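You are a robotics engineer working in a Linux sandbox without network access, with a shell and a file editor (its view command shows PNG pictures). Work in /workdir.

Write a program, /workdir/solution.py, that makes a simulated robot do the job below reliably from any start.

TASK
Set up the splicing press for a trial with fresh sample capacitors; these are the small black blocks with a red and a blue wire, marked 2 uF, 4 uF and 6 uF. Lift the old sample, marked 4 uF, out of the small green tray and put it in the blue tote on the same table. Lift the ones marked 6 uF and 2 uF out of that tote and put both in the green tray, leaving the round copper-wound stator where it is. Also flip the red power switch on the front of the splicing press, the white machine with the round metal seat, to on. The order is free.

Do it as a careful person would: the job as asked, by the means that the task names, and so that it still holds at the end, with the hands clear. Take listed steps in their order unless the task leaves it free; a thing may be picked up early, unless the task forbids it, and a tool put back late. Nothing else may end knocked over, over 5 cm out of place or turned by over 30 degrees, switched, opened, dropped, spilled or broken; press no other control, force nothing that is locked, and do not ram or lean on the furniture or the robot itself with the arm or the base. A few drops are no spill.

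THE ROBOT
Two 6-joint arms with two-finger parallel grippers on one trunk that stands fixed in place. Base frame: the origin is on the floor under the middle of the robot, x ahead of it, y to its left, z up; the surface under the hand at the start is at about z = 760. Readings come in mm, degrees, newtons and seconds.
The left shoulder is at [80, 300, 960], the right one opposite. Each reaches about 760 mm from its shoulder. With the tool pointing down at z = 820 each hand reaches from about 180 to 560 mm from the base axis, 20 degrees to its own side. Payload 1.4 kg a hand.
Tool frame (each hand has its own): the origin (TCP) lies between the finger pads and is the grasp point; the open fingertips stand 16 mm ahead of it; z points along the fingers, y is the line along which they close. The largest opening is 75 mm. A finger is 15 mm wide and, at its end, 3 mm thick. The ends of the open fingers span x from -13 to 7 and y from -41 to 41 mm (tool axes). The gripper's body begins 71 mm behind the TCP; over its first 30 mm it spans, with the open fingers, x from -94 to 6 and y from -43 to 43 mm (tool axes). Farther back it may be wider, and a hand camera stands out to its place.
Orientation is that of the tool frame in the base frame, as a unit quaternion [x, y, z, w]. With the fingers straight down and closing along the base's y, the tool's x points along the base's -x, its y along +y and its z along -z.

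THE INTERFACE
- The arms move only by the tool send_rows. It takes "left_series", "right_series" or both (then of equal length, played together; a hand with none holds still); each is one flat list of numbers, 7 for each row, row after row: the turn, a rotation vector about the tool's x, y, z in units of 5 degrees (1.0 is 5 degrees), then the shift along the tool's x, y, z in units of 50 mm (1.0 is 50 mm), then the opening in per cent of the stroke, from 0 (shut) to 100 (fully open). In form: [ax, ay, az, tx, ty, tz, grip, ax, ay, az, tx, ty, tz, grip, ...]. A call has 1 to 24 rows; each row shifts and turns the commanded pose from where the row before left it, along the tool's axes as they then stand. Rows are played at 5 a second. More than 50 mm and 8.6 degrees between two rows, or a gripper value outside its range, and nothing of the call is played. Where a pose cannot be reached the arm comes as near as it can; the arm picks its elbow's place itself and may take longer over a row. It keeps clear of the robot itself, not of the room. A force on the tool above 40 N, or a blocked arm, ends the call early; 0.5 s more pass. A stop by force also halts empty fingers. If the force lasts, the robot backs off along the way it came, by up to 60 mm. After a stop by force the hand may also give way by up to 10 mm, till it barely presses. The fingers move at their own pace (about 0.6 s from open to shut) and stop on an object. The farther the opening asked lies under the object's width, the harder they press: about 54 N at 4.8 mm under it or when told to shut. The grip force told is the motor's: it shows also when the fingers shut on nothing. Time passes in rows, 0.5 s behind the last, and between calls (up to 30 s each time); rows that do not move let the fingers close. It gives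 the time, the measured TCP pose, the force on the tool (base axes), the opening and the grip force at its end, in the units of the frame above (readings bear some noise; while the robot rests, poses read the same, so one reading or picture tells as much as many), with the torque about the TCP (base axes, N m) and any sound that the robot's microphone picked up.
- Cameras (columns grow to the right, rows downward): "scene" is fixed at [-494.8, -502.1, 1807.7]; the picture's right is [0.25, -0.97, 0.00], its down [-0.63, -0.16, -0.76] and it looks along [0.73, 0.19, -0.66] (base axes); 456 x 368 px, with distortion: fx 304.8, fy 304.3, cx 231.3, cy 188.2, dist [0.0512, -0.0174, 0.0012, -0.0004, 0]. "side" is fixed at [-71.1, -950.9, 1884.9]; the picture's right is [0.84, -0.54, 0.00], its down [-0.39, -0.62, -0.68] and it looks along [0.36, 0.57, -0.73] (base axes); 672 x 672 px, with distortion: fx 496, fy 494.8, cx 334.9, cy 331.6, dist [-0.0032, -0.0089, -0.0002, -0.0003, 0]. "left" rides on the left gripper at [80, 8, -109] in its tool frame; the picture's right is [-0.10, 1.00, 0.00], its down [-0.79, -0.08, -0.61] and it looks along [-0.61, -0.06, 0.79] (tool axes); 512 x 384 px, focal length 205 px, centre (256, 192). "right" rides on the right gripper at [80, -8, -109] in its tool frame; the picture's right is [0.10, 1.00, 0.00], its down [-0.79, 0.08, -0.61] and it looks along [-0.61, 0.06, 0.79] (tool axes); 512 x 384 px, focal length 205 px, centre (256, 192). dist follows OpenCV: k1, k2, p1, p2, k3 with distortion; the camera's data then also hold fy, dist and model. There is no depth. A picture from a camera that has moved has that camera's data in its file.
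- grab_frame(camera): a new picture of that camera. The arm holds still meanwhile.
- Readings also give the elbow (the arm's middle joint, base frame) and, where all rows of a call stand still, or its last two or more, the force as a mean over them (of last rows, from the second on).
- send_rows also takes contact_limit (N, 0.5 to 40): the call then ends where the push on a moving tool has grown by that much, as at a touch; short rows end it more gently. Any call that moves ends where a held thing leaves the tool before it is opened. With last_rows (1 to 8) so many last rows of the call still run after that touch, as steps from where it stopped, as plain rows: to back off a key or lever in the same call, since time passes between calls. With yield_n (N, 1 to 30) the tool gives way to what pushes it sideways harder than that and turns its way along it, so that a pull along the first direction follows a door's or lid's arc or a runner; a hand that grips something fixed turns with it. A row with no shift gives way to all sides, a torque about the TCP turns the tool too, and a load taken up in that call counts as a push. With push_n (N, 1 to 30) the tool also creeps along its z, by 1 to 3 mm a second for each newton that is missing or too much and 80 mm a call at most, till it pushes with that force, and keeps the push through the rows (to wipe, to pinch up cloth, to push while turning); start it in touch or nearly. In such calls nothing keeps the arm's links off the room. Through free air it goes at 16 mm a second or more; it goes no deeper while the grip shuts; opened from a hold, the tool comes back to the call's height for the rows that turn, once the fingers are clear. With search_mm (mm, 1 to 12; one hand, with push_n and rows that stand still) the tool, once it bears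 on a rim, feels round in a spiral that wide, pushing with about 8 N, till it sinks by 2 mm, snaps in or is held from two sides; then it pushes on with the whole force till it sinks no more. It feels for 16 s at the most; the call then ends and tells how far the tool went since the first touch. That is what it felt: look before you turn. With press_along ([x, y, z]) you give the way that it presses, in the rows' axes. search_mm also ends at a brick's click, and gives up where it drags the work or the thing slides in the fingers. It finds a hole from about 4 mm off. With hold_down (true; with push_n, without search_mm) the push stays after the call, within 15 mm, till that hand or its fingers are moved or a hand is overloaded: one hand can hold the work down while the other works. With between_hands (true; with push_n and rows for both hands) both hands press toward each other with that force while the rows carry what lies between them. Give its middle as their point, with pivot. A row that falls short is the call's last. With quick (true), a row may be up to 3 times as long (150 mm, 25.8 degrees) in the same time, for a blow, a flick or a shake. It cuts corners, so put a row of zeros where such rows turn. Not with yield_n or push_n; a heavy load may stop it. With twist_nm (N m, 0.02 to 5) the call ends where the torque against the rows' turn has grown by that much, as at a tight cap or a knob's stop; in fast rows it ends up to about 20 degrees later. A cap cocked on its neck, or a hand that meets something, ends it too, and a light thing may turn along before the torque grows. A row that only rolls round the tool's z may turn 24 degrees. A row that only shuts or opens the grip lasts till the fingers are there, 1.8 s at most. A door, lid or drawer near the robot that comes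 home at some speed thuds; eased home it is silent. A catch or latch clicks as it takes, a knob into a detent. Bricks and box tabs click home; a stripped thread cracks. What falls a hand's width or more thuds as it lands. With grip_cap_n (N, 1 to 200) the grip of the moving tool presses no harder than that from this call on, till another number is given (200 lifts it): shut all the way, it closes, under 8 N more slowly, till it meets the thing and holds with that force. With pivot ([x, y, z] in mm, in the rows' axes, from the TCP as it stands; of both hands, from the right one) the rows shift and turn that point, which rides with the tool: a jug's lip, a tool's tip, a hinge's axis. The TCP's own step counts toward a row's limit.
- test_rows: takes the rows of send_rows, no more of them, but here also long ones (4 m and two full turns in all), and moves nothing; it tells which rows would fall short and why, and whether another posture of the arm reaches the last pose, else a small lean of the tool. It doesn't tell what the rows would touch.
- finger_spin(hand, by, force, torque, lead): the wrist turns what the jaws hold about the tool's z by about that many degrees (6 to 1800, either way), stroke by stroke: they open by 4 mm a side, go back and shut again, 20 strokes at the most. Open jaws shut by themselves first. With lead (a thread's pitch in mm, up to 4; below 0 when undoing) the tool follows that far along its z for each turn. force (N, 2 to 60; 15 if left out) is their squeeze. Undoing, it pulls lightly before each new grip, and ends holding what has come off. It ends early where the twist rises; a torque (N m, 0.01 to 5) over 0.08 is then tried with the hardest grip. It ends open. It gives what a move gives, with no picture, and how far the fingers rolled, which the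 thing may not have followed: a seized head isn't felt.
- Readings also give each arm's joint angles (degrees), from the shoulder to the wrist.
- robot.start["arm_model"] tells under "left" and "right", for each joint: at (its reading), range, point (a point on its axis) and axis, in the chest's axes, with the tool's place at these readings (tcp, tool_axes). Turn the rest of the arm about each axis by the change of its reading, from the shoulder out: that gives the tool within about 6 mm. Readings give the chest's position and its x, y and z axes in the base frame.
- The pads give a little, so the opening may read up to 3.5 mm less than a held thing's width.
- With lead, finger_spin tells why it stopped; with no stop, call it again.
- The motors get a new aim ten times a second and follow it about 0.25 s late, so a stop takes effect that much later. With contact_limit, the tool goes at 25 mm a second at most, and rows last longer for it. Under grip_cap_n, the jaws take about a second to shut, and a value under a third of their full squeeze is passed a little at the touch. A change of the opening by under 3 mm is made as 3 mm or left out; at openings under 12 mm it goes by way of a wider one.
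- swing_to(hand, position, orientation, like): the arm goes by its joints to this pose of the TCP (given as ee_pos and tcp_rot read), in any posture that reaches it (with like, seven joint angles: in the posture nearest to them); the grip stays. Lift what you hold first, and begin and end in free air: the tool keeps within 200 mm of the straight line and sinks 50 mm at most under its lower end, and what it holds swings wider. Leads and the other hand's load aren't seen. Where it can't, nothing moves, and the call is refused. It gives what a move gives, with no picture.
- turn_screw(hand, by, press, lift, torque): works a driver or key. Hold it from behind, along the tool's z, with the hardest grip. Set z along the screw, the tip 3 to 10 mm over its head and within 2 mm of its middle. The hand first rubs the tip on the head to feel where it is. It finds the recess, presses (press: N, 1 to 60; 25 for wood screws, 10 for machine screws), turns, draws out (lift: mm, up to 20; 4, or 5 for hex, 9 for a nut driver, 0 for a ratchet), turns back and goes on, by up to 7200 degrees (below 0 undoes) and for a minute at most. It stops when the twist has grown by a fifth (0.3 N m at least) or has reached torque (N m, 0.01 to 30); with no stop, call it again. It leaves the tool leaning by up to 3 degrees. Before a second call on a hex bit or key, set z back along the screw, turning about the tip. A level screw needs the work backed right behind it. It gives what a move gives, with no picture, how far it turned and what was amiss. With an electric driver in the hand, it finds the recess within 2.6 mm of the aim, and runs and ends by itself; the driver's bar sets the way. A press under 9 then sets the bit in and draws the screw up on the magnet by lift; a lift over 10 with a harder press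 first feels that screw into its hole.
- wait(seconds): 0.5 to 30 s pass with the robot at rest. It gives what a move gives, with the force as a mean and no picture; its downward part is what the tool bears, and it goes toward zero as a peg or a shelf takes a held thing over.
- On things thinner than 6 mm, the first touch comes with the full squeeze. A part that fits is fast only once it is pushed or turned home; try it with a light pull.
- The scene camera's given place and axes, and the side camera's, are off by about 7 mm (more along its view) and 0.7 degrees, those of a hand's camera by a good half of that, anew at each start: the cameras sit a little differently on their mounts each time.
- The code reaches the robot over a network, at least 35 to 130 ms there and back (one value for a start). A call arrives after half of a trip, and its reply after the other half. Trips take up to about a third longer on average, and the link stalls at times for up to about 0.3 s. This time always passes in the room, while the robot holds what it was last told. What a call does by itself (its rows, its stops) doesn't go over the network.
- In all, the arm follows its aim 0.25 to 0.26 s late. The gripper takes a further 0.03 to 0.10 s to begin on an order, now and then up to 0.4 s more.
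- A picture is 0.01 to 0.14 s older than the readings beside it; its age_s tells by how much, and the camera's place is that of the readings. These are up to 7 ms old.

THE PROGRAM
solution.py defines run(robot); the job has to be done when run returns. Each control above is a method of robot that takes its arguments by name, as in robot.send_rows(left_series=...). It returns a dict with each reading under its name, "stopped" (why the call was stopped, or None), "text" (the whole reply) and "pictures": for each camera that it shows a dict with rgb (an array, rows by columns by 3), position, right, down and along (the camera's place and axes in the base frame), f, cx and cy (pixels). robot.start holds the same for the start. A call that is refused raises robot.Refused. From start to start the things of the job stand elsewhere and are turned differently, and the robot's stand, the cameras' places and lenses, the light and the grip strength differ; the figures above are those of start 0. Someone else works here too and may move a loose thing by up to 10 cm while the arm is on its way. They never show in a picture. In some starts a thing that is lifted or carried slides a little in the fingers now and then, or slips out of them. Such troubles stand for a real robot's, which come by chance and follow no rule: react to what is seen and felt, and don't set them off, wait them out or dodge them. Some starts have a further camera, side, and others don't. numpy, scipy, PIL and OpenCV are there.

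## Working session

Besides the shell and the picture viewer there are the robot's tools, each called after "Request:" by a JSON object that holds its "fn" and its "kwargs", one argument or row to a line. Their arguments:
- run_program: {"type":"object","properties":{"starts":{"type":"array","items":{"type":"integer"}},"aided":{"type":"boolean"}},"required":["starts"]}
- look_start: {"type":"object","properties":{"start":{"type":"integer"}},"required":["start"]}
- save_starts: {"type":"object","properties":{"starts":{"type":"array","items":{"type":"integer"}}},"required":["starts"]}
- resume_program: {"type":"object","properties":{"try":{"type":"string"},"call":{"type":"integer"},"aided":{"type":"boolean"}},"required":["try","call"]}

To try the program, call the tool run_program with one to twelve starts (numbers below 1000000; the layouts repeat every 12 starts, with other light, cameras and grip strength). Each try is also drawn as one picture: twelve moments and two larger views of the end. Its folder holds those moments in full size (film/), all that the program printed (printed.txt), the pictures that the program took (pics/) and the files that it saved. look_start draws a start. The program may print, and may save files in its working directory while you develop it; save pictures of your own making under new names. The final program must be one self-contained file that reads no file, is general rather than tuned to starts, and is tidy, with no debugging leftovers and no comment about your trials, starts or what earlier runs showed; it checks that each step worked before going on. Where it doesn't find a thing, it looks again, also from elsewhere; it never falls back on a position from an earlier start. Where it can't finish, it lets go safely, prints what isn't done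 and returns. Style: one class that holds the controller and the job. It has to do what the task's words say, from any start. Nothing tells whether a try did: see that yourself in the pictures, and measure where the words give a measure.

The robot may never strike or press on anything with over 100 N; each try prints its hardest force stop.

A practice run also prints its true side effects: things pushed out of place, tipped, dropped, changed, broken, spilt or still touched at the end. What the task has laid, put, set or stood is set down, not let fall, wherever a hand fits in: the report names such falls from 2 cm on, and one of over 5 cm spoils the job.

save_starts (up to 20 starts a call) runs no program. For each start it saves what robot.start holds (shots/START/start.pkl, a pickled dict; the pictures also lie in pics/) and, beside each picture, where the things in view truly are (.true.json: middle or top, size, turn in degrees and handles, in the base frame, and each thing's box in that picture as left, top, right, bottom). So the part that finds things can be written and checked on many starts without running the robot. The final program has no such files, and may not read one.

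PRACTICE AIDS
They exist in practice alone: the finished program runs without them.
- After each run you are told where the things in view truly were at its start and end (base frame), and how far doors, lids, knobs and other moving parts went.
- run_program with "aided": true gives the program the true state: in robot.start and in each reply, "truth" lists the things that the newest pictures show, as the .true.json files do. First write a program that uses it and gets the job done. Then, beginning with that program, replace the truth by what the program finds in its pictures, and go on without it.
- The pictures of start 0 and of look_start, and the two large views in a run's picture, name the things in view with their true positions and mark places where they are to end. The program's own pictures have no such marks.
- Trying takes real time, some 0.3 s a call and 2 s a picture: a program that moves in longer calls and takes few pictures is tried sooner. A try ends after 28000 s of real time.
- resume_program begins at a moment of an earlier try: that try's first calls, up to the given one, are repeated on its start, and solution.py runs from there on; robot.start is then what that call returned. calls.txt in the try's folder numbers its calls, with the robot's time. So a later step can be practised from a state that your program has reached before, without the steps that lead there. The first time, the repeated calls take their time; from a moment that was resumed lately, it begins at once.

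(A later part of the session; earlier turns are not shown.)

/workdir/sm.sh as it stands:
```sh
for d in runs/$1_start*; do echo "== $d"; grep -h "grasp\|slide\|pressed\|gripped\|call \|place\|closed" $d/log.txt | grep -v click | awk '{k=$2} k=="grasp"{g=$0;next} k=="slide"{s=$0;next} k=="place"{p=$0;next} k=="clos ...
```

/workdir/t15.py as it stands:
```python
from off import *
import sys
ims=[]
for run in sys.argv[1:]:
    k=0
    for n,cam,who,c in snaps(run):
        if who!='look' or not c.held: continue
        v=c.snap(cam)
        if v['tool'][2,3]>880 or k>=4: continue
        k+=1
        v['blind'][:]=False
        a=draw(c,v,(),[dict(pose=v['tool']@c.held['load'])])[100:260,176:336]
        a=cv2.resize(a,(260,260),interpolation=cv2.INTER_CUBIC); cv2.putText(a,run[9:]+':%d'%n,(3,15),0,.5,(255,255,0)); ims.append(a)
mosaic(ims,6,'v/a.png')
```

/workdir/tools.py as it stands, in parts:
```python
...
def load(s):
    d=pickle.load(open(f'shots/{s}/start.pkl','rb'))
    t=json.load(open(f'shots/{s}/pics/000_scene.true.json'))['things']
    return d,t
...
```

```bash
cd /workdir && for s in 300 304 305; do echo == $s; grep -n "gripped\|lower\|place \|call " runs/013_start$s/log.txt | cut -c1-120 | head -40; done; python t15.py runs/013_start300 runs/013_start304 runs/013_start305
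```

```text
== 300
14:      call 14 ['heard: click']
57: 52.4 gripped 37.8 53.9
58: 55.5 place 15.1 [-28.  53.3] 285 0 [0. 0.]
62: 59.5 place 14.7 [-28.  53.3] 285 0 [0. 0.]
66: 63.0 place 14.3 [-28.  53.3] 285 0 [0. 0.]
69: 65.6   lower 14.2 3.2 [ 0. -0.2 0.7]
70: 66.4   lower 7.2 3.2 [ 0.6 -0.5 1.5]
71: 67.1   lower 0.4 3.4 [ 0.5 -0.6 2.3]
91: 86.6 gripped 37.0 53.9
92: 89.7 place 52.0 [-30. -0.] 300 0 [0. 0.]
96: 94.1 place 52.8 [-30.  0.] 300 0 [0. 0.]
99: 97.5 place 53.0 [-30. -0.] 300 0 [0. 0.]
106:103.8   lower 19.5 25.9 [ 0.2 1.5 10.3]
119:113.2 place 55.7 [30. -0.] 300 0 [0. 0.]
122:118.5 place 55.1 [30. -0.] 300 0 [0. 0.]
125:122.0 place 54.9 [30. -0.] 300 0 [0. 0.]
132:128.0   lower 18.8 21.8 [ 0.  0.8 10.2]
145:137.5 place 114.6 [-30.  0.] 300 0 [0. 0.]
149:142.7 place 115.2 [-30.  0.] 300 0 [0. 0.]
152:146.1 place 115.2 [-30. -0.] 300 0 [0. 0.]
158:151.3   lower 19.8 19.5 [-4.7 0.1 8.1]
171:160.8 place 2.9 [-112.  -26.7] 105 0 [0. 0.]
175:165.1 place 3.4 [-112.  -26.7] 105 0 [0. 0.]
179:168.4 place 3.4 [-112.  -26.7] 105 0 [0. 0.]
185:173.6   lower 19.6 22.0 [-1.4 2.1 7.9]
199:182.2 place 5.7 [-84. -53.3] 345 0 [0. 0.]
202:189.3 place 6.5 [-84. -53.3] 345 0 [0. 0.]
206:192.8 place 4.2 [-84. -53.3] 345 0 [0. 0.]
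213:199.1   lower 19.8 21.3 [-2.7 4.4 7.1]
227:208.6 place 8.5 [-112.  -53.3] 75 6 [0. 0.]
230:214.4 place 8.8 [-112.  -53.3] 75 6 [0. 0.]
233:217.7 place 8.9 [-112.  -53.3] 75 6 [0. 0.]
239:222.8   lower 19.8 25.0 [-2.5 5.2 7.2]
253:231.5 place 10.8 [-112.  -53.3] 0 0 [0. 0.]
256:238.2 place 10.7 [-112.  -53.3] 0 0 [0. 0.]
259:241.6 place 11.0 [-112.  -53.3] 0 0 [0. 0.]
265:246.9   lower 19.4 23.4 [ 0.2 -0.8 8.2]
279:256.2 place 11.8 [-84. -53.3] 120 6 [0. 0.]
283:261.7 place 12.4 [-84. -53.3] 120 6 [0. 0.]
287:265.1 place 12.3 [-84. -53.3] 120 6 [0. 0.]
== 304
12:      call 12 ['heard: click']
81: 79.0 gripped 37.2 57.9
82:      call 60 ['stopped in row 7 (right hand): the held thing left the tool; the commanded pose is now the measured o
114:105.7 gripped 37.7 58.7
115:108.9 place 9.0 [-28.  26.7] 270 0 [0. 0.]
118:116.0 place 10.9 [-28.  26.7] 270 0 [0. 0.]
123:120.4 place 11.6 [-28.  26.7] 270 0 [0. 0.]
127:123.8   lower 11.0 4.6 [0. 1.1 0.2]
128:124.6   lower 5.6 6.2 [-0.2 0.3 0.8]
129:125.4   lower -1.5 5.7 [-0.3 1.3 3.1]
147:148.2 gripped 37.8 58.6
148:      call 109 ['stopped in row 7 (right hand): the held thing left the tool; the commanded pose is now the measured
184:176.3 gripped 38.0 58.3
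185:179.5 place 19.2 [-30. -0.] 90 6 [0. 0.]
188:183.0 place 19.4 [-30.  0.] 90 6 [0. 0.]
191:186.4 place 19.9 [-30.  0.] 90 6 [0. 0.]
196:190.7   lower 11.2 5.9 [-0.6 0.5 1.4]
197:191.5   lower 4.8 6.5 [-5.4 2.3 1. ]
198:192.3   lower -1.5 5.9 [-0.8 -0.7 0.3]
215:209.4 gripped 37.1 57.9
216:212.8 place 14.9 [45. 9.] 90 0 [0. 0.]
220:216.1 place 15.3 [45. 9.] 90 0 [0. 0.]
225:220.7 place 15.6 [45. 9.] 90 0 [0. 0.]
231:226.0   lower 18.8 20.3 [ 2.6 -0.7 8.3]
244:234.7 place 17.6 [45. -9.] 300 0 [0. 0.]
248:240.3 place 18.8 [45. -9.] 300 0 [0. 0.]
252:244.0 place 18.9 [45. -9.] 300 0 [0. 0.]
259:250.2   lower 18.5 23.2 [ 3.1 -0.2 9.2]
272:259.9 place 33.8 [45. 9.] 75 6 [0. 0.]
276:265.2 place 36.1 [45. 9.] 75 6 [0. 0.]
280:268.6 place 36.0 [45. 9.] 75 6 [0. 0.]
287:274.9   lower 18.9 19.5 [-1.4 -0.2 9. ]
300:283.3 place 4.8 [ 56. -26.7] 90 0 [0. 0.]
303:288.7 place 5.2 [ 56. -26.7] 90 0 [0. 0.]
306:292.0 place 5.2 [ 56. -26.7] 90 0 [0. 0.]
312:297.3   lower 17.9 21.2 [-0.4 -3.6 11.9]
325:307.5 place 13.4 [ 84. -53.3] 330 0 [0. 0.]
328:311.7 place 13.5 [ 84. -53.3] 330 0 [0. 0.]
331:315.2 place 13.8 [ 84. -53.3] 330 0 [0. 0.]
337:320.5   lower 18.8 19.2 [ 0.6 1.1 13.6]
== 305
12:      call 12 ['heard: click']
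50: 50.0 gripped 37.2 52.4
51: 53.4 place 6.6 [ 28. -26.7] 90 0 [0. 0.]
54: 56.8 place 7.3 [ 28. -26.7] 90 0 [0. 0.]
58: 60.3 place 8.3 [ 28. -26.7] 90 0 [0. 0.]
65: 66.9   lower 21.5 25.5 [ 1.1 -2. 12.9]
78: 77.6 place 15.0 [28. 0.] 270 0 [0. 0.]
83: 83.9 place 20.1 [28. -0.] 270 0 [0. 0.]
88: 87.6 place 20.2 [28. 0.] 270 0 [0. 0.]
94: 93.2   lower 20.5 24.5 [ 3.1 -1.5 13.3]
107:102.3 place 20.9 [28. 0.] 75 0 [0. 0.]
111:107.5 place 20.9 [28. 0.] 75 0 [0. 0.]
116:111.1 place 21.6 [28. -0.] 75 0 [0. 0.]
122:116.8   lower 20.5 23.6 [-0.3 -1.6 11. ]
135:127.0 place 27.0 [ 28. -53.3] 345 0 [0. 0.]
139:132.1 place 26.6 [ 28. -53.3] 345 0 [0. 0.]
144:135.7 place 27.1 [ 28. -53.3] 345 0 [0. 0.]
150:141.6   lower 20.3 21.9 [-0.3 -0.1 11.8]
163:150.1 place 34.8 [ 56. -53.3] 330 0 [0. 0.]
167:154.9 place 28.4 [ 56. -53.3] 330 0 [0. 0.]
171:158.6 place 26.8 [ 56. -53.3] 330 0 [0. 0.]
177:164.3   lower 19.5 19.6 [-2.3 2.2 12.3]
190:172.6 place 36.8 [28. 26.7] 270 0 [0. 0.]
195:178.7 place 37.6 [28. 26.7] 270 0 [0. 0.]
200:182.4 place 37.2 [28. 26.7] 270 0 [0. 0.]
206:188.3   lower 19.9 22.9 [ 1.4 0. 10.3]
218:197.4 place 39.3 [ 56. -80.] 345 0 [0. 0.]
223:202.3 place 40.8 [ 56. -80.] 345 0 [0. 0.]
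228:206.1 place 42.0 [ 56. -80.] 345 0 [0. 0.]
234:212.0   lower 19.3 21.4 [-1.1 0.7 11.9]
246:220.6 place 40.7 [ 28. -26.7] 315 0 [0. 0.]
250:225.8 place 41.5 [ 28. -26.7] 315 0 [0. 0.]
254:229.4 place 41.4 [ 28. -26.7] 315 0 [0. 0.]
260:235.1   lower 18.8 19.0 [-2.1 3.4 9.4]
273:243.7 place 44.1 [ -0. -26.7] 240 0 [0. 0.]
278:250.7 place 52.0 [28. -0.] 90 12 [0. 0.]
283:258.8 place 46.3 [28. 0.] 90 12 [0. 0.]
288:262.5 place 45.8 [28. 0.] 90 12 [0. 0.]
294:268.3   lower 18.7 21.6 [-0.8 -1.1 12.5]
307:278.7 place 49.4 [ 0. -26.7] 240 0 [0. 0.]Traceback (most recent call last):
  File "/workdir/t15.py", line 6, in <module>
    for n,cam,who,c in snaps(run):
                       ~~~~~^^^^^
  File "/workdir/off.py", line 40, in snaps
    st,calls=pickle.load(open(f'runs/{run}/rec.pkl','rb')); files=[f for f in sorted(glob.glob(f'runs/{run}/pics/*.png')) if '/000_' not in f]
                         ~~~~^^^^^^^^^^^^^^^^^^^^^^^^^^^^
FileNotFoundError: [Errno 2] No such file or directory: 'runs/runs/013_start300/rec.pkl'
```

```bash
cd /workdir && cat src/c_vision.py; cat off.py
```

```text
    # ---------------------------------------------------------------- pictures

    def snap(self, camera):
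        """Take a picture; a view holds it with the camera's pose and, for a hand's camera, the hand's."""
        view = dict(self.robot.grab_frame(camera=camera)["pictures"][camera], maps={}, mat=self.mat)
        axes = Rotation.from_matrix(np.column_stack([view["right"], view["down"], view["along"]])).as_matrix()
        view["pose"] = self.frame(view["position"], axes)
        view["image"] = cv2.GaussianBlur(np.asarray(view["rgb"], np.float32), (0, 0), 0.7)
        view["blind"] = np.zeros(view["image"].shape[:2], bool)
        if camera in self.links:
            read = self.read_pose(camera)
            mount = self.mount.setdefault(camera, np.linalg.inv(read) @ view["pose"])
            read = view["pose"] @ np.linalg.inv(mount)
            view.update(hand=camera, read=read, basis=self.error_basis(camera, read))
            view["tool"], view["pose"] = self.hand_and_camera(view, self.estimate)
            width = self.state[camera + "_width"]
            solids = [self.finger(1, width), self.finger(-1, width), self.box((-44, 0, -100), (100, 92, 64))]
            if camera == self.CARRIER and self.held:
                solids += [self.apply(pose, self.box((0, 0, 0), size + 3))
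                           for pose, size in self.part_boxes(self.held["load"])]
            for solid in solids:
                view["blind"] |= self.cover(view, self.apply(view["tool"], solid), 7)
        return view

    def hand_and_camera(self, view, estimate):
        hand = view["hand"]
        tool = self.twisted(view["read"], estimate[self.arm_index(hand)] @ view["basis"])
        return tool, tool @ self.twisted(self.mount[hand], estimate[self.index["mount", hand]])

    @staticmethod
    def project(view, points, pose=None):
        """The pixels and depths of points; what lies behind the camera gets a pixel far outside."""
        pose = view["pose"] if pose is None else pose
        local = (points - pose[:3, 3]) @ pose[:3, :3]
        depth = local[..., 2]
        plane = local[..., :2] / np.maximum(depth, 1.0)[..., None]
        if "dist" in view:
            square = np.minimum(np.sum(plane ** 2, -1, keepdims=True), 1.5)
            plane = plane * (1 + view["dist"][0] * square + view["dist"][1] * square ** 2)
        pixels = plane * (view["f"], view.get("fy", view["f"])) + (view["cx"] - 0.5, view["cy"] - 0.5)
        return np.where(depth[..., None] > 1.0, np.clip(pixels, -2e4, 2e4), -2e4), depth

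    @staticmethod
    def ray(view, pixel):
        """The direction in which a hand's camera sees a pixel."""
        local = np.array([pixel[0] + 0.5 - view["cx"], pixel[1] + 0.5 - view["cy"], view["f"]])
        return view["pose"][:3, :3] @ local / np.linalg.norm(local)

    def cover(self, view, solid, margin=0):
        """The mask of the pixels that a convex solid covers."""
        mask = np.zeros(view["blind"].shape, np.uint8)
        pixels, depth = self.project(view, solid)
        if np.sum(depth > 5) > 2:
            hull = cv2.convexHull(np.round(pixels[depth > 5]).astype(np.int32))
            cv2.fillConvexPoly(mask, hull, 1)
            cv2.polylines(mask, [hull], True, 1, 2 * margin + 1)
        return mask > 0

    @staticmethod
    def colour(view, name):
        """A map from 0 to 1 of how well each pixel has this look; NaN where the hand is in the way."""
        if name not in view["maps"]:
            red, green, blue = cv2.split(view["image"])
            value = np.maximum(red, np.maximum(green, blue))
            chroma = value - np.minimum(red, np.minimum(green, blue))
            looks = {
                "tote": lambda: 2.0 * (blue - (red + green) / 2) / (blue + 20),
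                "hue": lambda: 0.5 + (blue - red) / (chroma + 8),
                "tray": lambda: np.minimum(0.2 + 3.4 * (looks["hue"]() - view["mat"]),
                                           6.0 * (green - np.maximum(red, blue)) / (green + 10) - 0.3),
                "chroma": lambda: chroma / 255,
                "black": lambda: np.minimum(1.55 - 3.5 * chroma / (value + 30), (190 - value) / 60),
                "dark": lambda: 1.4 - 1.4 * (value + 6) / (6 + cv2.morphologyEx(
                    cv2.blur(value, (3, 3)), cv2.MORPH_CLOSE, np.ones((71, 71), np.uint8))),
                "red": lambda: 2.0 * (red - np.maximum(1.25 * green, blue)) / (red + 20),
                "green": lambda: 3.5 * (green - np.maximum(red, blue)) / (green + 20),
                "copper": lambda: np.minimum(6 * (red - 1.3 * green), 4 * (red - 1.7 * blue)) / (red + 20),
                "wire": lambda: 2.5 * red / (red + green + blue + 10) - 0.25,
            }
            view["maps"][name] = np.where(view["blind"], np.nan, np.clip(looks[name](), 0, 1)).astype(np.float32)
        return view["maps"][name]

    def mat_hue(self, views):
        hues = np.concatenate([self.colour(view, "hue")[self.colour(view, "green") > 0.6] for view in views])
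        return float(np.percentile(hues, 40)) if hues.size else 0.5

    def against_ground(self, view, point, radius):
        """The view with a further map, "grey": how far each pixel lacks the colour of the ground round a point."""
        chroma = self.colour(view, "chroma")
        rings = np.vstack([self.cylinder(point, np.array([size, size, 10]), 2) for size in (2 * radius, 2.4 * radius)])
        ground = self.seen(view, "chroma", rings)[self.seen(view, "black", rings) < 0.5]
        level = max(np.percentile(ground, 35), 0.06) if ground.size else 0.06
        return dict(view, maps=dict(view["maps"], grey=np.clip(1.2 - 1.3 * chroma / level, 0, 1).astype(np.float32)))

    @staticmethod
    def sample(image, pixels):
        """Values of a map at pixels; NaN outside it."""
        if pixels.size == 0:
            return np.zeros(pixels.shape[:-1])
        grid = np.asarray(pixels, np.float32).reshape(-1, pixels.shape[-2], 2)
        values = cv2.remap(image, grid, None, cv2.INTER_LINEAR, borderMode=cv2.BORDER_CONSTANT, borderValue=np.nan)
        return values.reshape(pixels.shape[:-1])

    def seen(self, view, look, points):
        return self.sample(self.colour(view, look), self.project(view, points)[0])

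    @staticmethod
    def mean(values, otherwise=0.0):
        values = values[np.isfinite(values)]
        return float(values.mean()) if values.size else otherwise

    def walls(self, name):
        """The walls of a crate, or the parts of the press, as boxes (pose, size)."""
        if name == "press":
            return [(self.place(name) @ self.frame(middle), np.array(size, float))
                    for middle, size in self.PRESS_BODY + self.FEED_TAPE]
        length, width, height, rim = self.CRATES[name]
        ends = [((side * (length + rim - 4) / 2, 0), (4 + rim, width + 2 * rim)) for side in (-1, 1)]
        sides = [((0, side * (width + rim - 4) / 2), (length + 2 * rim, 4 + rim)) for side in (-1, 1)]
        return [(self.place(name) @ self.frame((*middle, height / 2)), np.array([*size, height]))
                for middle, size in ends + sides]

    def hidden(self, view, points, crates):
        """Which points lie behind a wall of these crates."""
        behind = np.zeros(len(points), bool)
        for name in self.found.intersection(crates):
            for pose, size in self.walls(name):
                eye = (view["pose"][:3, 3] - pose[:3, 3]) @ pose[:3, :3]
                way = (points - view["pose"][:3, 3]) @ pose[:3, :3] + 1e-9
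                first, second = (-size / 2 - eye) / way, (size / 2 - eye) / way
                enter, leave = np.minimum(first, second).max(1), np.maximum(first, second).min(1)
                behind |= (enter < leave) & (enter > 0) & (enter < 0.99)
        return behind

    def outline(self, view, solid, crates=()):
        """Points in plain sight on the outline of a convex solid, with their pixels and outward normals."""
        pixels, depth = self.project(view, solid)
        solid, pixels, depth = solid[depth > 15], pixels[depth > 15], depth[depth > 15]
        if len(solid) < 3:
            return np.zeros((0, 3)), np.zeros((0, 2)), np.zeros((0, 2))
        first = cv2.convexHull(pixels.astype(np.float32), returnPoints=False)[:, 0]
        second = np.roll(first, -1)
        run = pixels[second] - pixels[first]
        length = np.linalg.norm(run, axis=1) + 1e-6
        spacing = np.clip(length.sum() / 48, 1.0, 10.0)
        along = np.arange(spacing / 2, length.sum(), spacing)
        edge = np.searchsorted(np.cumsum(length), along).clip(0, len(length) - 1)
        share = 1 - (np.cumsum(length)[edge] - along) / length[edge]
        a, b = first[edge], second[edge]
        weight = share * depth[a] / (share * depth[a] + (1 - share) * depth[b])
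        points = solid[a] + weight[:, None] * (solid[b] - solid[a])
        spots = pixels[a] + share[:, None] * run[edge]
        normals = (run[:, ::-1] * (1, -1) / length[:, None])[edge]
        flanks = spots[:, None] + np.array([[-4.0], [4.0]]) * normals[:, None]
        free = (self.sample(view["blind"].astype(np.float32), flanks) == 0).all(1) & ~self.hidden(view, points, crates)
        return points[free], spots[free], normals[free]

    def edges(self, view, look, pixels, normals, reach):
        """For each outline point, how far out along its normal this look ends; NaN where it doesn't."""
        reach = np.broadcast_to(reach, len(pixels))[:, None]
        span = int(np.ceil(reach.max(initial=1))) + 1
        steps = np.arange(-span - 3, span + 4.0)
        profile = self.sample(self.colour(view, look), pixels[:, None] + steps[:, None] * normals[:, None])
        drop = np.lib.stride_tricks.sliding_window_view(profile, 7, axis=1) @ np.array([2, 3, 3, 0, -3, -3, -2]) / 8
        left, middle, right, offsets = drop[:, :-2], drop[:, 1:-1], drop[:, 2:], steps[4:-4]
        peak = (middle >= left) & (middle > right) & (middle > 0.25) & (np.abs(offsets) <= reach)
        best = np.argmax(np.where(peak, middle * (1 - 0.5 * np.abs(offsets) / reach), 0), axis=1)
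        rows = np.arange(len(pixels))
        left, middle, right = left[rows, best], middle[rows, best], right[rows, best]
        fine = 0.5 * (right - left) / np.maximum(2 * middle - left - right, 1e-6)
        return np.where(peak[rows, best], offsets[best] + fine, np.nan)

    def fit(self, view, shapes, poses, covariance):
        """Fit outlines to a picture.

        shapes lists (name, solid, look, crates that may hide it). poses(change) gives the camera's pose and
        each name's frame for a change of the unknowns, whose prior is zero with this covariance. Returns the
        change, its covariance, and for each name how many outline points agree and how many are in sight.
        """
        prior = np.linalg.inv(covariance)
        change, information, tally = np.zeros(len(prior)), prior, {}
        for shrink in (1.0, 0.6, 0.35, 0.2, 0.1, 0.0):
            states = [poses(change + step) for step in np.vstack([0 * change, 0.01 * np.eye(len(change))])]
            camera, frames = states[0]
            slopes, offsets, reaches = [], [], []
            tally = {name: np.zeros(2) for name in frames}
            for name, solid, look, crates in shapes:
                points, pixels, normals = self.outline(dict(view, pose=camera), self.apply(frames[name], solid), crates)
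                local = self.apply(np.linalg.inv(frames[name]), points)
                moved = np.array([self.project(view, self.apply(f[name], local), c)[0] for c, f in states])
                slope = np.sum((moved[1:] - moved[0]) * normals, -1).T / 0.01
                reach = 3.0 + shrink * np.minimum(2.5 * np.sqrt(np.sum(slope @ covariance * slope, 1)), 30.0)
                reach = np.minimum(reach, max(3.0, 0.4 * np.ptp(pixels, axis=0).max()) if len(pixels) else 3.0)
                offset = self.edges(view, look, pixels, normals, reach)
                lit = points[:, 2] > self.TABLE + 2
                tally[name] += np.sum(np.abs(offset[lit]) < 2.0), np.sum(lit)
                hit = np.isfinite(offset)
                slopes.append(slope[hit]), offsets.append(offset[hit]), reaches.append(reach[hit])
            slope, offset, reach = np.vstack(slopes), np.concatenate(offsets), np.concatenate(reaches)
            step = 0 * change
            for tolerance in (1.0, 0.5, 0.3, 0.3):
                weight = 0.5 / (1 + ((offset - slope @ step) / (tolerance * reach)) ** 2)
                information = prior + slope.T @ (weight[:, None] * slope)
                step = np.linalg.solve(information, slope.T @ (weight * offset) - prior @ change)
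            change = change + step
        return change, np.linalg.inv(information), tally

    def lever(self, on):
        return self.box(*self.LEVER) @ self.turn("x", -self.LEVER_DIP if on else self.LEVER_DIP).T

    def shapes(self, name):
        """What shows of a crate or of the press, in the form that fit takes."""
        if name == "press":
            return [(name, self.box(*self.DISPLAY), "dark", ()), (name, self.box(*self.SWITCH_PLATE), "dark", ()),
                    (name, self.cylinder(*self.BUTTONS["green"], 1), "green", ()),
                    (name, self.box(*self.STICKER), "tote", ())]
        length, width, height, rim = self.CRATES[name]
        solid = np.vstack([self.box((0, 0, 0), (length, width, 0), (9, 7, 1)),
                           self.box((0, 0, height - 3), (length + 2 * rim, width + 2 * rim, 6), (9, 7, 2))])
        return [(name, solid, name, {"press", *self.CRATES} - {name})]

    def register(self, view, names):
        """Refine the hand's calibration and the places of these things by a picture.

        Returns the names of the things that are not where they were expected; then nothing is changed.
        """
        self.restart("play", 0.0)
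        index = np.r_[self.arm_index(view["hand"]), self.index["mount", view["hand"]],
                      np.concatenate([self.index[name] for name in names])]

        def poses(change):
            estimate = self.estimate.copy()
            estimate[index] += change
            return self.hand_and_camera(view, estimate)[1], {name: self.place(name, estimate) for name in names}

        before = self.covariance[np.ix_(index, index)]
        shapes = [shape for name in names for shape in self.shapes(name)]
        change, after, view["tally"] = self.fit(view, shapes, poses, before)
        missed = [name for name, (agree, count) in view["tally"].items() if agree < 0.5 * count - 4]
        if not missed:
            gain = self.covariance[:, index] @ np.linalg.inv(before)
            self.estimate += gain @ change
            self.covariance += gain @ (after - before) @ gain.T
        view["tool"], view["pose"] = self.hand_and_camera(view, self.estimate)
        return missed

    def calibrate_mount(self, views):
        """Correct the camera's place on the hand by where it sees the tip of the shut fingers."""
        view, hand = views[0], views[0]["hand"]
        index = self.index["mount", hand]

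        def pixels(points, change=0.0):
            return self.project(view, points, self.twisted(self.mount[hand], self.estimate[index] + change))[0]

        shifts = self.box((0, 0, 0), (32, 32, 0), (65, 65, 1))[:, None, :2]
        score = 0.0
        for side in (-1, 1):
            flank = pixels(self.FINGER_APEX + np.linspace((0, 1.5 * side, -1), (0, 9.5 * side, -36), 16))
            normal = (flank[-1] - flank[0])[::-1] * (1, -1) / np.linalg.norm(flank[-1] - flank[0])
            steps = [self.sample(channel, flank + shifts + normal) - self.sample(channel, flank + shifts - normal)
                     for each in views for channel in cv2.split(each["image"])]
            score = score + np.log(np.mean(np.abs(steps), axis=0) + 4).mean(1)
        slope = np.array([pixels(self.FINGER_APEX, step) - pixels(self.FINGER_APEX) for step in 0.1 * np.eye(6)]).T / 0.1
        shared = self.covariance[:, index] @ slope.T
        gain = shared @ np.linalg.inv(slope @ shared[index] + np.eye(2))
        self.estimate += gain @ shifts[np.argmax(score), 0]
        self.covariance -= gain @ shared.T
        self.calibrated.add(hand)

from tools import *
import time
from scipy.spatial.transform import Rotation as Rot
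np.set_printoptions(suppress=True,linewidth=170,precision=1)
ns={}; exec(''.join(open(f).read() for f in sorted(glob.glob('src/[a-y]_*.py'))),ns); S=ns['SplicerSetup']
class Fake:
    class Refused(Exception): pass
    def __init__(s,d): s.start=d
    def grab_frame(s,camera): return {'pictures':{camera:s.next}}
def make(s):
    d,t=load(s); f=Fake(d); c=S(f)
    for h in('left','right'): f.next=d['pictures'][h]; c.snap(h)
    return c,d,t
def view(c,p,cam=None,width=0):
    cam=cam or p['camera']; c.robot.next=p
    if cam in('left','right'): c.state[cam+'_width']=width
    return c.snap(cam)
def truth(t):
    o={}
    for n,k in(('tote','blue tote'),('tray','green pass tray')):
        x=[x for x in t if x['name']==k and 'top' in x][0]; o[n]=np.array(x['top'][:2]+[760,x['yaw']])
    sw=thing(t,'splicing press power switch')
    if sw: o['press']=np.array(sw[0]['pivot']+[-135])
    o['caps']=[S.frame(x['centre'],S.turn('z',x['yaw']))@S.frame((0,-26,0)) for x in thing(t,'box capacitor')]
    o['stator']=np.array(thing(t,'unspliced stator')[0]['centre'])
    return o
def perr(c,T,n):
    e=c.estimate[c.index[n]]-T[n]; e[3]=(e[3]+90)%180-90; return e
def draw(c,v,names=(),parts=()):
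    im=v['rgb'].copy()
    b=v['blind'].astype(np.uint8); im[(b-cv2.erode(b,np.ones((3,3))))>0]=(255,0,255)
    L=[(c.apply(c.place(n),so),cr) for n in names for _,so,_,cr in c.shapes(n)]
    if 'press' in names: L.append((c.apply(c.place('press'),c.lever(False)),()))
    for p in parts: L+=[(c.apply(p['pose'],c.box((0,0,0),c.BLOCK)),()),(c.apply(p['pose'],c.box(*c.WIRES)),())]
    for so,cr in L:
        for u,w in c.outline(v,so,cr)[1]: im[int(round(w)),int(round(u))]=(255,255,0)
    return im
def snaps(run):
    """list of (call, camera, caller, controller, picture)"""
    st,calls=pickle.load(open(f'runs/{run}/rec.pkl','rb')); files=[f for f in sorted(glob.glob(f'runs/{run}/pics/*.png')) if '/000_' not in f]
    out=[]
    for (n,cam,who,blob),f in zip(pickle.load(open(f'runs/{run}/snaps.pkl','rb')),files):
        p=dict(calls[n-1][2]['pictures'][cam]); p['rgb']=np.array(Image.open(f).convert('RGB')); assert cam in f
        c=S(Fake(st)); c.__dict__.update(pickle.loads(blob)); c.robot.next=p; out.append((n,cam,who,c))
    return out
S.note=lambda s,*a: None; S.note_view=lambda s,*a: None
```

```bash
cd /workdir && python t15.py 013_start300 013_start304 013_start305 013_start309; cat runs/013_start305/printed.txt | head -30
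```

```text
Looking again: the capacitor does not get down into the tote.
Looking again: the capacitor does not get down into the tote.
Looking again: the capacitor does not get down into the tote.
Looking again: the capacitor does not get down into the tote.
Looking again: the capacitor does not get down into the tote.
Looking again: the capacitor does not get down into the tote.
Looking again: the capacitor does not get down into the tote.
Looking again: the capacitor does not get down into the tote.
Looking again: the capacitor does not get down into the tote.
Looking again: the capacitor does not get down into the tote.
A step did not work: the capacitor does not get down into the tote.
Not done: the 6 uF capacitor is not in the tray.
Not done: the 2 uF capacitor is not in the tray.
Not done: the 4 uF capacitor was not found.
```

View /workdir/v/a.png

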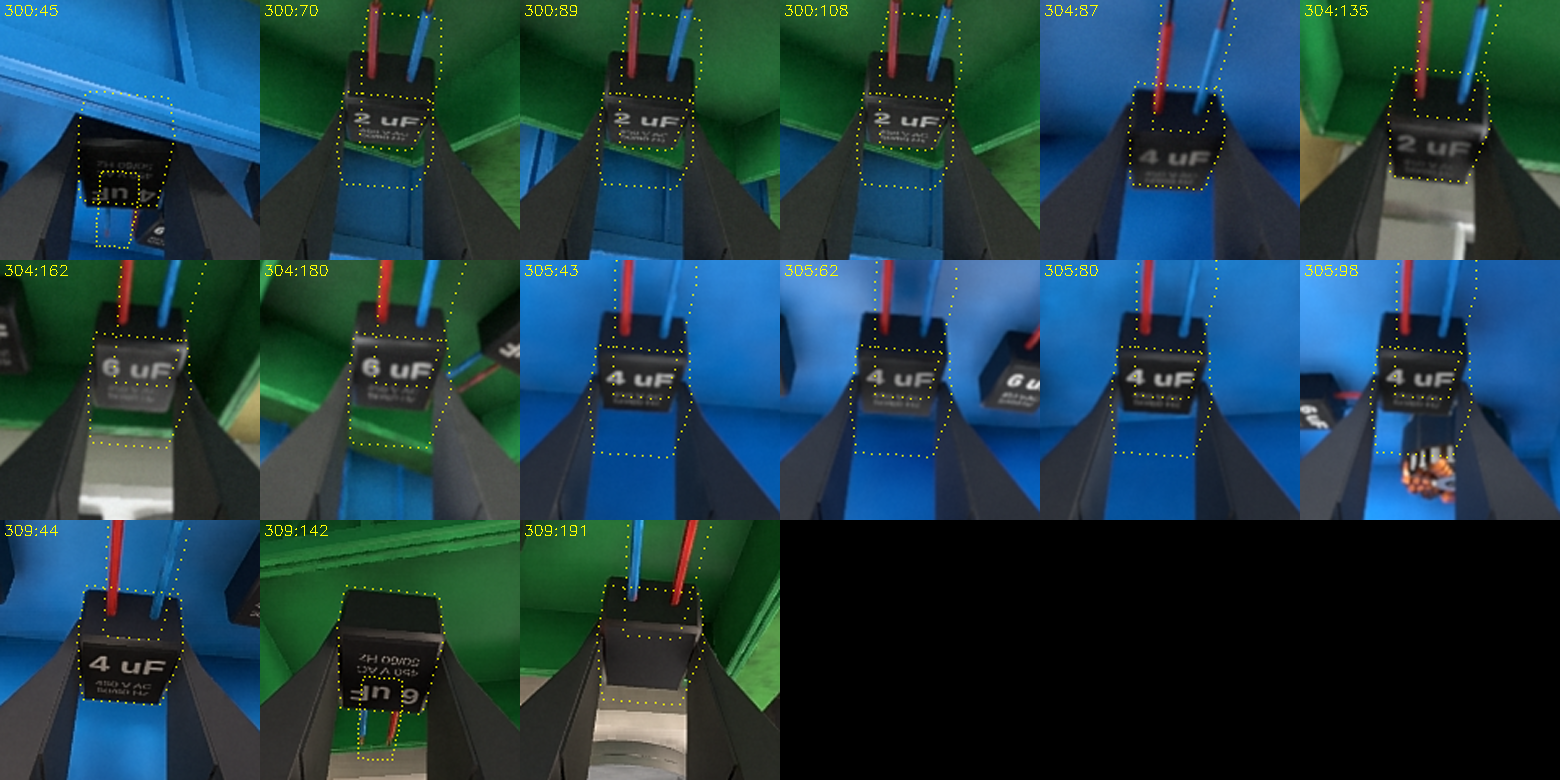

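```bash
cd /workdir && ls runs/013_start309 | grep -v "^ov" ; cat runs/013_start309/printed.txt; sh sm.sh 013 | sed -n '/309/,/310/p'; grep -n "view\|part\|lower\|call \|gripped" runs/013_start309/log.txt | cut -c1-125 | sed -n '18,200p' | sed "s/{.*}//"
```

```text
calls.txt
film
film.png
log.txt
pics
printed.txt
rec.pkl
snaps.pkl
solution.py
Looking again: stopped in row 8 (right hand): the held thing left the tool; the commanded pose is now the measured one.
Looking again: stopped in row 4 (right hand): the held thing left the tool; the commanded pose is now the measured one.
Looking again: stopped in row 5 (right hand): the held thing left the tool; the commanded pose is now the measured one.
Done: the samples are exchanged and the press is on.
== runs/013_start309
 45.3 grasp 16.2 0.0 [ 0 -20 0 0 0 30] [-24.8 -37.8] w 37.1 [-1.3 -0.3 -2 ]
 62.2 place 20.9 [-28 -26.7] 90 0 [0 0]
 79.2 grasp 10.9 0.0 [ 0 -20 -7 0 0 30] [0 0] w 38.1 [ 1.1 -1.3 -2.4]
 call 65 ['stopped in row 8 (right hand): the held thing left the tool; the commanded pose is now the measured one']
105.3 grasp 8.4 3.9 [ 0 -20 0 0 0 30] [0 0] w 37.1 [ 0.4 0.5 -0.5]
 call 86 ['stopped in row 4 (right hand): the held thing left the tool; the commanded pose is now the measured one']
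114.0 place 44.3 [30 -0] 90 12 [-46.2 -38.6]
132.8 slide 1.3 31.7 [-42.4 -42.4 0 ] [225 0 0 0 -0]
156.6 slide 1.5 18.1 [-24.1 6.5 0 ] [ 0 0 -24 0 -0]
175.7 grasp 20.8 0.0 [180 -10 0 0 0 20] [0 0] w 37.1 [ 0.1 0.5 -1.5]
192.5 place 29.6 [-30 0] 255 0 [-40.4 5.3]
213.6 grasp 8.1 0.0 [ 0 -20 -7 0 0 30] [0 0] w 38.8 [ 0.8 -1.3 -1.5]
 call 167 ['heard: thud', 'stopped in row 5 (right hand): the held thing left the tool; the commanded pose is now the measured one
223.9 place 11.5 [45 9] 75 0 [ -1 -40]
243.0 grasp 6.1 0.0 [ 0 -20 0 0 0 30] [0 0] w 37.1 [-0.3 1 -1.6]
260.7 place 16.3 [45 9] 90 0 [-46 -38.8]
== runs/013_start310
39: 40.5 view 29 right [ 568.2 -339.  931. ]  #9
40: 40.5      part [ 573. -353.4 776.5] yaw 136 up 1.0 m0.80 a0.88 s1.00 q2.47 MW 4 True
44: 45.3 view 33 right [ 582.8 -338.8 827. ]  #10
45: 45.3      part [ 573.1 -352.8 775.8] yaw 136 up 1.0 m0.76 a0.90 s1.00 q2.53 MW 4 True
51: 50.7 gripped 37.1 50.8
54: 58.2 view 41 right [ 375. -678.3 922. ]  #11
55: 58.2      part [ 303.6 -726.7 776. ] yaw 46 up 1.0 m0.71 a0.85 s1.00 q2.38 MW 2 True
56: 58.2      part [ 408.3 -605.  776.3] yaw 45 up 1.0 m0.75 a0.84 s0.85 q2.27 MW 6 True
59: 62.2 view 44 right [ 371.9 -677.1 832. ]  #12
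60: 62.2      part [ 408. -605.3 775.1] yaw 46 up 1.0 m0.73 a0.93 s1.00 q2.49 MW 6 True
61: 62.2      part [ 302.7 -725.7 775.2] yaw 44 up 1.0 m0.71 a0.93 s1.00 q2.48 MW 2 True
66: 65.7   lower 11.4 4.8 [0.5 0.3 0.7]
67: 66.5   lower 4.9 5.3 [ 0.7 -0.5 1.4]
68: 67.3   lower -0.4 5.9 [-0.2 -0.6 1.7]
69: 72.4 view 53 right [ 372. -673.9 917.8]  #13
70: 72.4      part [ 409. -604.5 776.1] yaw 45 up 1.0 m0.78 a0.88 s1.00 q2.46 MW 6 True
71: 72.4      part [ 359.5 -662.7 776.5] yaw 47 up 1.0 m0.74 a0.88 s1.00 q2.43 MW 4 True
72: 72.4      part [ 303.4 -724.6 776.2] yaw 44 up 1.0 m0.73 a0.83 s1.00 q2.38 MW 2 True
75: 74.2 view 55 right [ 421.8 -614.5 919.8]  #14
76: 74.2      part [ 409.3 -602.4 776.6] yaw 42 up 1.0 m0.73 a0.88 s1.00 q2.41 MW 6 True
77: 74.2      part [ 302.4 -723.5 776. ] yaw 43 up 1.0 m0.73 a0.90 s1.00 q2.37 MW 2 True
78: 74.2      part [ 359.5 -660.6 776.3] yaw 46 up 1.0 m0.70 a0.75 s1.00 q2.31 MW 4 True
82: 79.2 view 59 right [ 424.6 -616.5 829.9]  #15
83: 79.2      part [ 410.4 -602.8 775.7] yaw 43 up 1.0 m0.71 a0.71 s1.00 q2.39 MW 6 True
84: 79.2      part [ 304.7 -723.6 775.3] yaw 44 up 1.0 m0.71 a0.72 s1.00 q2.32 MW 2 True
85: 79.2      part [ 361.7 -659.7 775.9] yaw 43 up 1.0 m0.70 a0.72 s0.90 q2.26 MW 4 True
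91: 84.7 gripped 38.1 50.8
92:      call 65 ['stopped in row 8 (right hand): the held thing left the tool; the commanded pose is now the measured one']
98: 95.3 view 73 right [ 267.1 -461.9 1060.8]  #16
99: 95.3      part [ 304.3 -721.8 776.8] yaw 40 up 1.0 m0.90 a0.96 s1.00 q2.35 MW None True
100: 95.3      part [ 360.7 -659.2 776.8] yaw 43 up 1.0 m0.86 a0.96 s1.00 q2.34 MW None True
101: 95.3      part [ 406.9 -592.4 777. ] yaw 48 up 1.0 m0.81 a0.87 s0.65 q1.90 MW None True
102: 95.3 view 73 right [ 168.6 -537.9 1060.2]  #17
103: 95.3      part [ 359.3 -659.1 776.8] yaw 46 up 1.0 m0.86 a0.90 s1.00 q2.30 MW None True
104: 95.3      part [ 404.9 -591.4 776.7] yaw 50 up 1.0 m0.84 a0.85 s1.00 q2.26 MW None True
105: 95.3      part [ 302.9 -723.9 777. ] yaw 44 up 1.0 m0.84 a1.00 s0.50 q1.62 W None True
106: 95.3 view 73 right [ 316.2 -354.9 1060. ]  #18
107: 95.3      part [ 361.3 -658.7 776.8] yaw 43 up 1.0 m0.81 a0.92 s1.00 q2.24 MW None True
108: 95.3      part [ 304.7 -720.9 776.7] yaw 41 up 1.0 m0.81 a0.90 s1.00 q2.20 MW None True
109: 95.3      part [ 405.6 -589.1 776.9] yaw 45 up 1.0 m0.85 a0.88 s0.83 q2.12 MW None True
112:100.6 view 75 right [ 417.7 -595.3 931.9]  #19
113:100.6      part [ 405.2 -592.5 776.7] yaw 48 up 1.0 m0.71 a0.88 s1.00 q2.38 MW 6 True
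114:100.6      part [ 302.5 -723.  776.2] yaw 42 up 1.0 m0.75 a0.90 s1.00 q2.37 MW 2 True
115:100.6      part [ 359.4 -660.6 776.4] yaw 45 up 1.0 m0.73 a0.83 s1.00 q2.36 MW 4 True
119:105.3 view 79 right [ 417. -603.2 822.6]  #20
120:105.3      part [ 404.2 -593.8 775.6] yaw 48 up 1.0 m0.74 a0.90 s1.00 q2.52 MW 6 True
121:105.3      part [ 357.8 -661.1 776.1] yaw 46 up 1.0 m0.71 a0.73 s0.85 q2.23 MW 4 True
122:105.3      part [ 298.9 -724.5 775.4] yaw 44 up 1.0 m0.69 a0.86 s0.83 q2.21 MW None True
128:110.8 gripped 37.1 51.2
131:      call 86 ['stopped in row 4 (right hand): the held thing left the tool; the commanded pose is now the measured one']
137:122.1 view 93 right [ 267.8 -460.1 1060.1]  #21
138:122.1      part [ 358.4 -659.7 776.8] yaw 44 up 1.0 m0.85 a0.94 s1.00 q2.32 MW None True
139:122.1      part [ 301.4 -721.7 776.8] yaw 40 up 1.0 m0.87 a0.94 s1.00 q2.32 MW None True
140:122.1 view 93 right [ 319.5 -356. 1059.7]  #22
141:122.1      part [ 359.8 -659.2 776.7] yaw 43 up 1.0 m0.80 a0.92 s1.00 q2.23 MW None True
142:122.1      part [ 303.2 -721.3 776.7] yaw 42 up 1.0 m0.81 a0.92 s1.00 q2.22 MW None True
143:122.1      part [ 498.6 -570.2 776.6] yaw -99 up 1.0 m0.91 a0.97 s0.60 q1.99 MW None True
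144:122.1 view 93 right [ 170.1 -535.6 1058.8]  #23
145:122.1      part [ 358.3 -659.9 776.9] yaw 46 up 1.0 m0.86 a0.92 s1.00 q2.31 MW None True
146:122.1      part [ 498.2 -569.  776.9] yaw -95 up 1.0 m0.88 a0.94 s0.67 q1.99 MW None True
150:128.0 view 95 right [ 471.5 -563.6 931. ]  #24
151:128.0      part [ 497.5 -569.1 776.5] yaw -92 up 1.0 m0.62 a0.58 s1.00 q2.13 MW 6 True
156:132.8 view 99 right [ 473.5 -565.1 841.2]  #25
157:132.8      part [ 495. -567.1 782.9] yaw 52 up -0.0 m0.55 a0.69 s0.75 q1.71 W None True
166:145.0 view 108 right [ 433.4 -609.5 918.2]  #26
167:145.0      part [ 459.6 -613.7 776.3] yaw -92 up 1.0 m0.72 a0.96 s1.00 q2.43 MW 6 True
171:151.1 view 110 right [ 432.9 -610.4 923.8]  #27
172:151.1      part [ 461.7 -610.5 776.5] yaw -91 up 1.0 m0.78 a0.94 s1.00 q2.51 MW 6 True
177:156.6 view 114 right [ 435.8 -608.8 844.2]  #28
178:156.6      part [ 460.3 -611.  775.9] yaw -91 up 1.0 m0.79 a0.92 s1.00 q2.57 MW 6 True
179:156.6      part [ 354.8 -660.2 776.1] yaw 47 up 1.0 m0.80 a0.95 s0.44 q1.55  None True
188:168.9 view 124 right [ 411.2 -602.1 918.4]  #29
189:168.9      part [ 437.6 -606.4 776.4] yaw -91 up 1.0 m0.79 a0.92 s1.00 q2.51 MW 6 True
192:170.7 view 126 right [ 405.3 -603.4 930.8]  #30
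193:170.7      part [ 438.7 -604.8 776.7] yaw -91 up 1.0 m0.78 a0.98 s1.00 q2.50 MW 6 True
194:170.7      part [ 358.3 -659.6 776.5] yaw 46 up 1.0 m0.76 a0.88 s1.00 q2.43 MW 4 True
198:175.7 view 130 right [ 403.8 -602.  824.9]  #31
199:175.7      part [ 437.3 -604.9 775.8] yaw -91 up 1.0 m0.83 a0.96 s1.00 q2.63 MW 6 True
200:175.7      part [ 356.9 -661.1 775.7] yaw 47 up 1.0 m0.72 a0.86 s1.00 q2.47 MW 4 True
206:181.6 gripped 37.1 50.8
209:187.9 view 138 right [ 531.2 -368.5 927.6]  #32
213:192.5 view 142 right [ 565.8 -371.5 826.5]  #33
219:196.8   lower 11.7 2.9 [-7.6 0. -0.5]
220:197.7   lower 7.7 5.8 [-7.  0.8 1.1]
221:198.5   lower 2.2 7.3 [-2.6 0.7 0.7]
222:199.3   lower -1.9 6.4 [ 0.3 -0.6 1.6]
223:204.3 view 153 right [ 532.6 -367.  921.1]  #34
224:204.3      part [ 601.9 -356.7 776.9] yaw -59 up 1.0 m0.80 a1.00 s0.83 q2.36 MW 6 True
227:208.6 view 155 right [ 309.9 -725.8 923.3]  #35
228:208.6      part [ 300.9 -722.5 776.5] yaw 45 up 1.0 m0.75 a0.94 s1.00 q2.46 MW 2 True
229:208.6      part [ 357.6 -660.3 776.2] yaw 48 up 1.0 m0.76 a0.90 s1.00 q2.44 MW 4 True
233:213.6 view 159 right [ 313.6 -734.6 829.9]  #36
234:213.6      part [ 357.1 -661.4 775.1] yaw 49 up 1.0 m0.76 a0.96 s1.00 q2.55 MW 4 True
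235:213.6      part [ 299.8 -723.3 775.7] yaw 45 up 1.0 m0.76 a0.85 s1.00 q2.51 MW 2 True
242:220.7 gripped 38.8 51.0
245:      call 167 ['heard: thud', 'stopped in row 5 (right hand): the held thing left the tool; the commanded pose is now th
251:232.0 view 174 right [ 267.2 -462.2 1059.9]  #37
252:232.0      part [ 360. -658.5 776.9] yaw 43 up 1.0 m0.88 a0.94 s1.00 q2.35 MW None True
253:232.0      part [ 604.7 -356.5 777. ] yaw -62 up 1.0 m0.89 a1.00 s0.60 q1.95 MW None True
254:232.0      part [ 280.9 -716.5 776.7] yaw 59 up 1.0 m0.84 a0.96 s1.00 q2.11 W None True
255:232.0 view 174 right [ 173.1 -539.7 1060.1]  #38
256:232.0      part [ 358.3 -658.5 776.9] yaw 46 up 1.0 m0.83 a0.92 s1.00 q2.29 MW None True
257:232.0      part [ 280.7 -718.6 777. ] yaw 60 up 1.0 m0.79 a0.81 s0.65 q1.64 W None True
258:232.0 view 174 right [ 318. -353.5 1060.3]  #39
259:232.0      part [ 360.4 -658.2 776.8] yaw 43 up 1.0 m0.80 a0.94 s1.00 q2.24 MW None True
260:232.0      part [ 279.8 -716.7 776.6] yaw 61 up 1.0 m0.75 a0.86 s0.90 q1.84 W None True
263:237.9 view 176 right [ 296.5 -722.3 930.8]  #40
264:237.9      part [ 359.3 -661.1 776.2] yaw 47 up 1.0 m0.79 a0.90 s1.00 q2.45 MW 4 True
265:237.9      part [ 280.1 -717.5 776.6] yaw 61 up 1.0 m0.78 a0.88 s1.00 q2.26 W None True
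269:243.0 view 180 right [ 295.1 -725.3 826.7]  #41
270:243.0      part [ 277.3 -717.2 775.7] yaw 60 up 1.0 m0.77 a0.73 s1.00 q2.27 W None True
271:243.0      part [ 354.9 -663.  776.5] yaw 48 up 1.0 m0.72 a0.67 s0.56 q1.70 W None True
277:249.4 gripped 37.1 50.7
280:257.1 view 188 right [ 511.5 -337.9 921.3]  #42
281:257.1      part [ 602.7 -356.4 776.7] yaw -60 up 1.0 m0.78 a0.97 s0.71 q2.21 MW 6 True
284:260.7 view 191 right [ 555.8 -294.5 830.9]  #43
285:260.7      part [ 604.9 -355.9 775.3] yaw -62 up 1.0 m0.62 a0.79 s0.98 q2.32 MW 6 True
291:265.1   lower 10.8 1.9 [-0.1 1.1 -1.2]
292:265.9   lower 7.0 5.1 [-0.4 0.  0.2]
293:266.7   lower 6.2 11.2 [-5.4 0.4 4.3]
294:267.5   lower 6.1 18.1 [ 1.4 -0.8 6.7]
295:273.2 view 202 right [ 508. -336.  920.4]  #44
296:273.2      part [ 602.4 -357.4 776.6] yaw -60 up 1.0 m0.78 a0.97 s0.71 q2.20 MW 6 True
297:273.2      part [ 544.6 -307.5 776.4] yaw 133 up 1.0 m0.82 a0.92 s1.00 q2.29 W None True
303:279.6 view 209 right [ 265.9 -459.1 1058.7]  #45
304:279.6      part [ 358.7 -660.9 776.9] yaw 44 up 1.0 m0.86 a0.92 s1.00 q2.31 MW None True
305:279.6      part [ 604.8 -359.3 777. ] yaw -63 up 1.0 m0.87 a1.00 s0.60 q1.93 MW None True
306:279.6      part [ 545.5 -307.2 776.9] yaw 129 up 1.0 m0.77 a0.92 s1.00 q1.98 W None True
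307:279.6 view 209 right [ 317.3 -352.6 1058.2]  #46
308:279.6      part [ 359.2 -659.8 776.7] yaw 43 up 1.0 m0.79 a0.94 s1.00 q2.24 MW None True
309:279.6      part [ 546.7 -307.4 776.8] yaw 136 up 1.0 m0.82 a0.88 s1.00 q2.05 W None True
310:279.6 view 209 right [ 168.5 -534.9 1058.1]  #47
311:279.6      part [ 357.9 -660.4 776.9] yaw 45 up 1.0 m0.85 a0.94 s1.00 q2.31 MW None True
```

```bash
cd /workdir && cat > t21.py <<'E'
import pickle,glob,sys,re,numpy as np
for d in sorted(sum([glob.glob('runs/%s_start*'%k) for k in sys.argv[1:]],[])):
    try: st,calls=pickle.load(open(d+'/rec.pkl','rb'))
    except Exception: continue
    out=[];cur=None
    for i,(n,kw,o) in enumerate(calls):
        if n!='send_rows' or 'right_series' not in kw: continue
        g=kw['right_series'][-1]; w=o['right_width']
        if g==0 and w>20 and cur is None: cur=[w]
        elif cur is not None:
            if o['stopped']: out.append('%s DROP(r%s/%d%s)'%(' '.join('%.1f'%x for x in cur[:3]),re.search(r'row (\d+)',o['stopped'])[1],len(kw['right_series'])//7,' thud' if 'thud' in o['text'] else '')); cur=None
            elif g>0: out.append(' '.join('%.1f'%x for x in cur[:2]+cur[-1:])); cur=None
            else: cur.append(w)
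    print(d[5:],' | '.join(out))
E
python t21.py 009 011 012 013; tail -5 runs/013_start309/calls.txt
```

```text
009_start100 37.3 37.3 37.3 | 37.3 37.3 37.3 | 38.9 38.9 37.5
009_start101 37.2 37.2 37.2 | 37.2 37.2 37.2 | 37.2 37.2 37.2 | 37.2 37.2 37.2 | 37.2 37.2 37.2
009_start102 37.3 37.3 37.3 | 37.3 37.3 37.3
009_start104 38.0 38.0 38.0 | 39.0 39.0 38.7 | 37.2 37.2 37.2
009_start105 37.2 37.2 37.2 | 38.1 38.1 37.2 | 37.2 36.7 DROP(r14/14)
009_start106 37.1 37.1 37.1 | 37.1 37.1 37.1 | 38.6 38.6 38.5
009_start107 38.5 38.5 37.8 | 38.8 38.5 38.2 | 39.2 DROP(r8/13) | 38.5 38.5 38.5
009_start108 37.2 37.2 37.2 | 38.6 38.6 38.1 | 37.2 37.2 37.2
009_start109 
009_start110 37.1 37.1 37.1 | 37.1 37.1 37.1 | 37.4 37.4 37.4
011_start101 37.0 37.0 37.0 | 37.2 37.2 37.2 | 37.2 37.2 37.2
011_start102 37.3 37.3 37.3 | 37.0 37.0 37.0 | 37.3 37.3 37.3
011_start107 38.8 38.8 38.2 | 37.2 37.2 37.0 | 39.0 DROP(r9/13) | 40.0 DROP(r5/12) | 39.0 39.0 36.8
011_start109 37.2 37.2 37.2 | 37.2 37.2 37.2 | 37.2 37.2 37.2
012_start200 37.6 37.6 37.1 | 39.1 38.5 38.3 | 38.9 38.7 37.3
012_start201 37.2 37.2 37.2 | 37.2 37.2 37.2 | 37.2 37.2 37.2
012_start202 37.2 37.2 37.2 | 38.9 38.7 38.4 | 37.2 37.2 37.2
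012_start203 37.7 DROP(r8/13) | 37.6 37.6 37.6 | 37.2 37.2 DROP(r8/12 thud) | 38.6 38.1 38.1 | 37.7 37.2 37.2
012_start204 37.5 37.5 37.5 | 37.3 37.3 37.3 | 37.3 37.3 37.3
012_start205 37.8 37.8 37.8 | 38.8 38.6 38.4 | 37.2 37.2 37.2
012_start206 37.2 37.2 37.2 | 38.7 38.7 37.6 | 38.5 38.5 37.4
012_start208 37.2 DROP(r11/13) | 37.4 37.4 37.2 | 37.2 37.2 37.0 | 37.8 37.6 37.2
012_start209 37.2 37.2 37.2 | 38.0 38.0 37.8 | 38.0 38.0 38.0
012_start210 37.2 37.2 37.2 | 38.0 38.0 37.7 | 37.6 37.6 37.6
013_start300 37.8 37.8 37.8 | 37.0 36.8 36.8
013_start301 37.5 37.5 37.5 | 37.2 37.2 37.2 | 37.2 37.2 37.2
013_start302 37.3 37.3 37.3 | 37.3 37.3 37.0 | 38.9 38.6 37.7
013_start304 37.2 DROP(r7/13) | 37.7 37.7 37.6 | 37.8 DROP(r7/13) | 38.0 38.0 37.7 | 37.1 36.7 36.7
013_start305 37.2 36.8 36.8
013_start306 37.2 37.2 37.0 | 38.9 DROP(r7/13) | 38.2 DROP(r13/13) | 38.2 38.2 37.9 | 37.2 37.2 37.2
013_start307 37.2 37.2 37.2 | 37.4 37.4 37.4 | 37.6 37.6 37.6
013_start308 37.2 37.2 37.2 | 37.2 37.2 37.2 | 38.4 38.1 38.1
013_start309 37.1 37.1 37.1 | 38.1 DROP(r8/13) | 37.1 37.1 DROP(r4/15) | 37.1 37.1 37.1 | 38.8 38.8 DROP(r5/19 thud) | 37.1 37.1 37.1
013_start310 37.2 37.2 37.2 | 37.0 37.0 37.0 | 37.9 37.9 37.8
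013_start311 38.0 37.8 37.2 | 38.8 38.7 37.3 | 38.4 38.4 38.2
013_start313 39.2 39.2 38.8 | 37.2 37.2 37.1 | 38.0 37.9 37.2
205 277.8 s send_rows
206 277.9 s grab_frame
207 279.6 s send_rows
208 279.6 s grab_frame
209 279.7 s grab_frame
```

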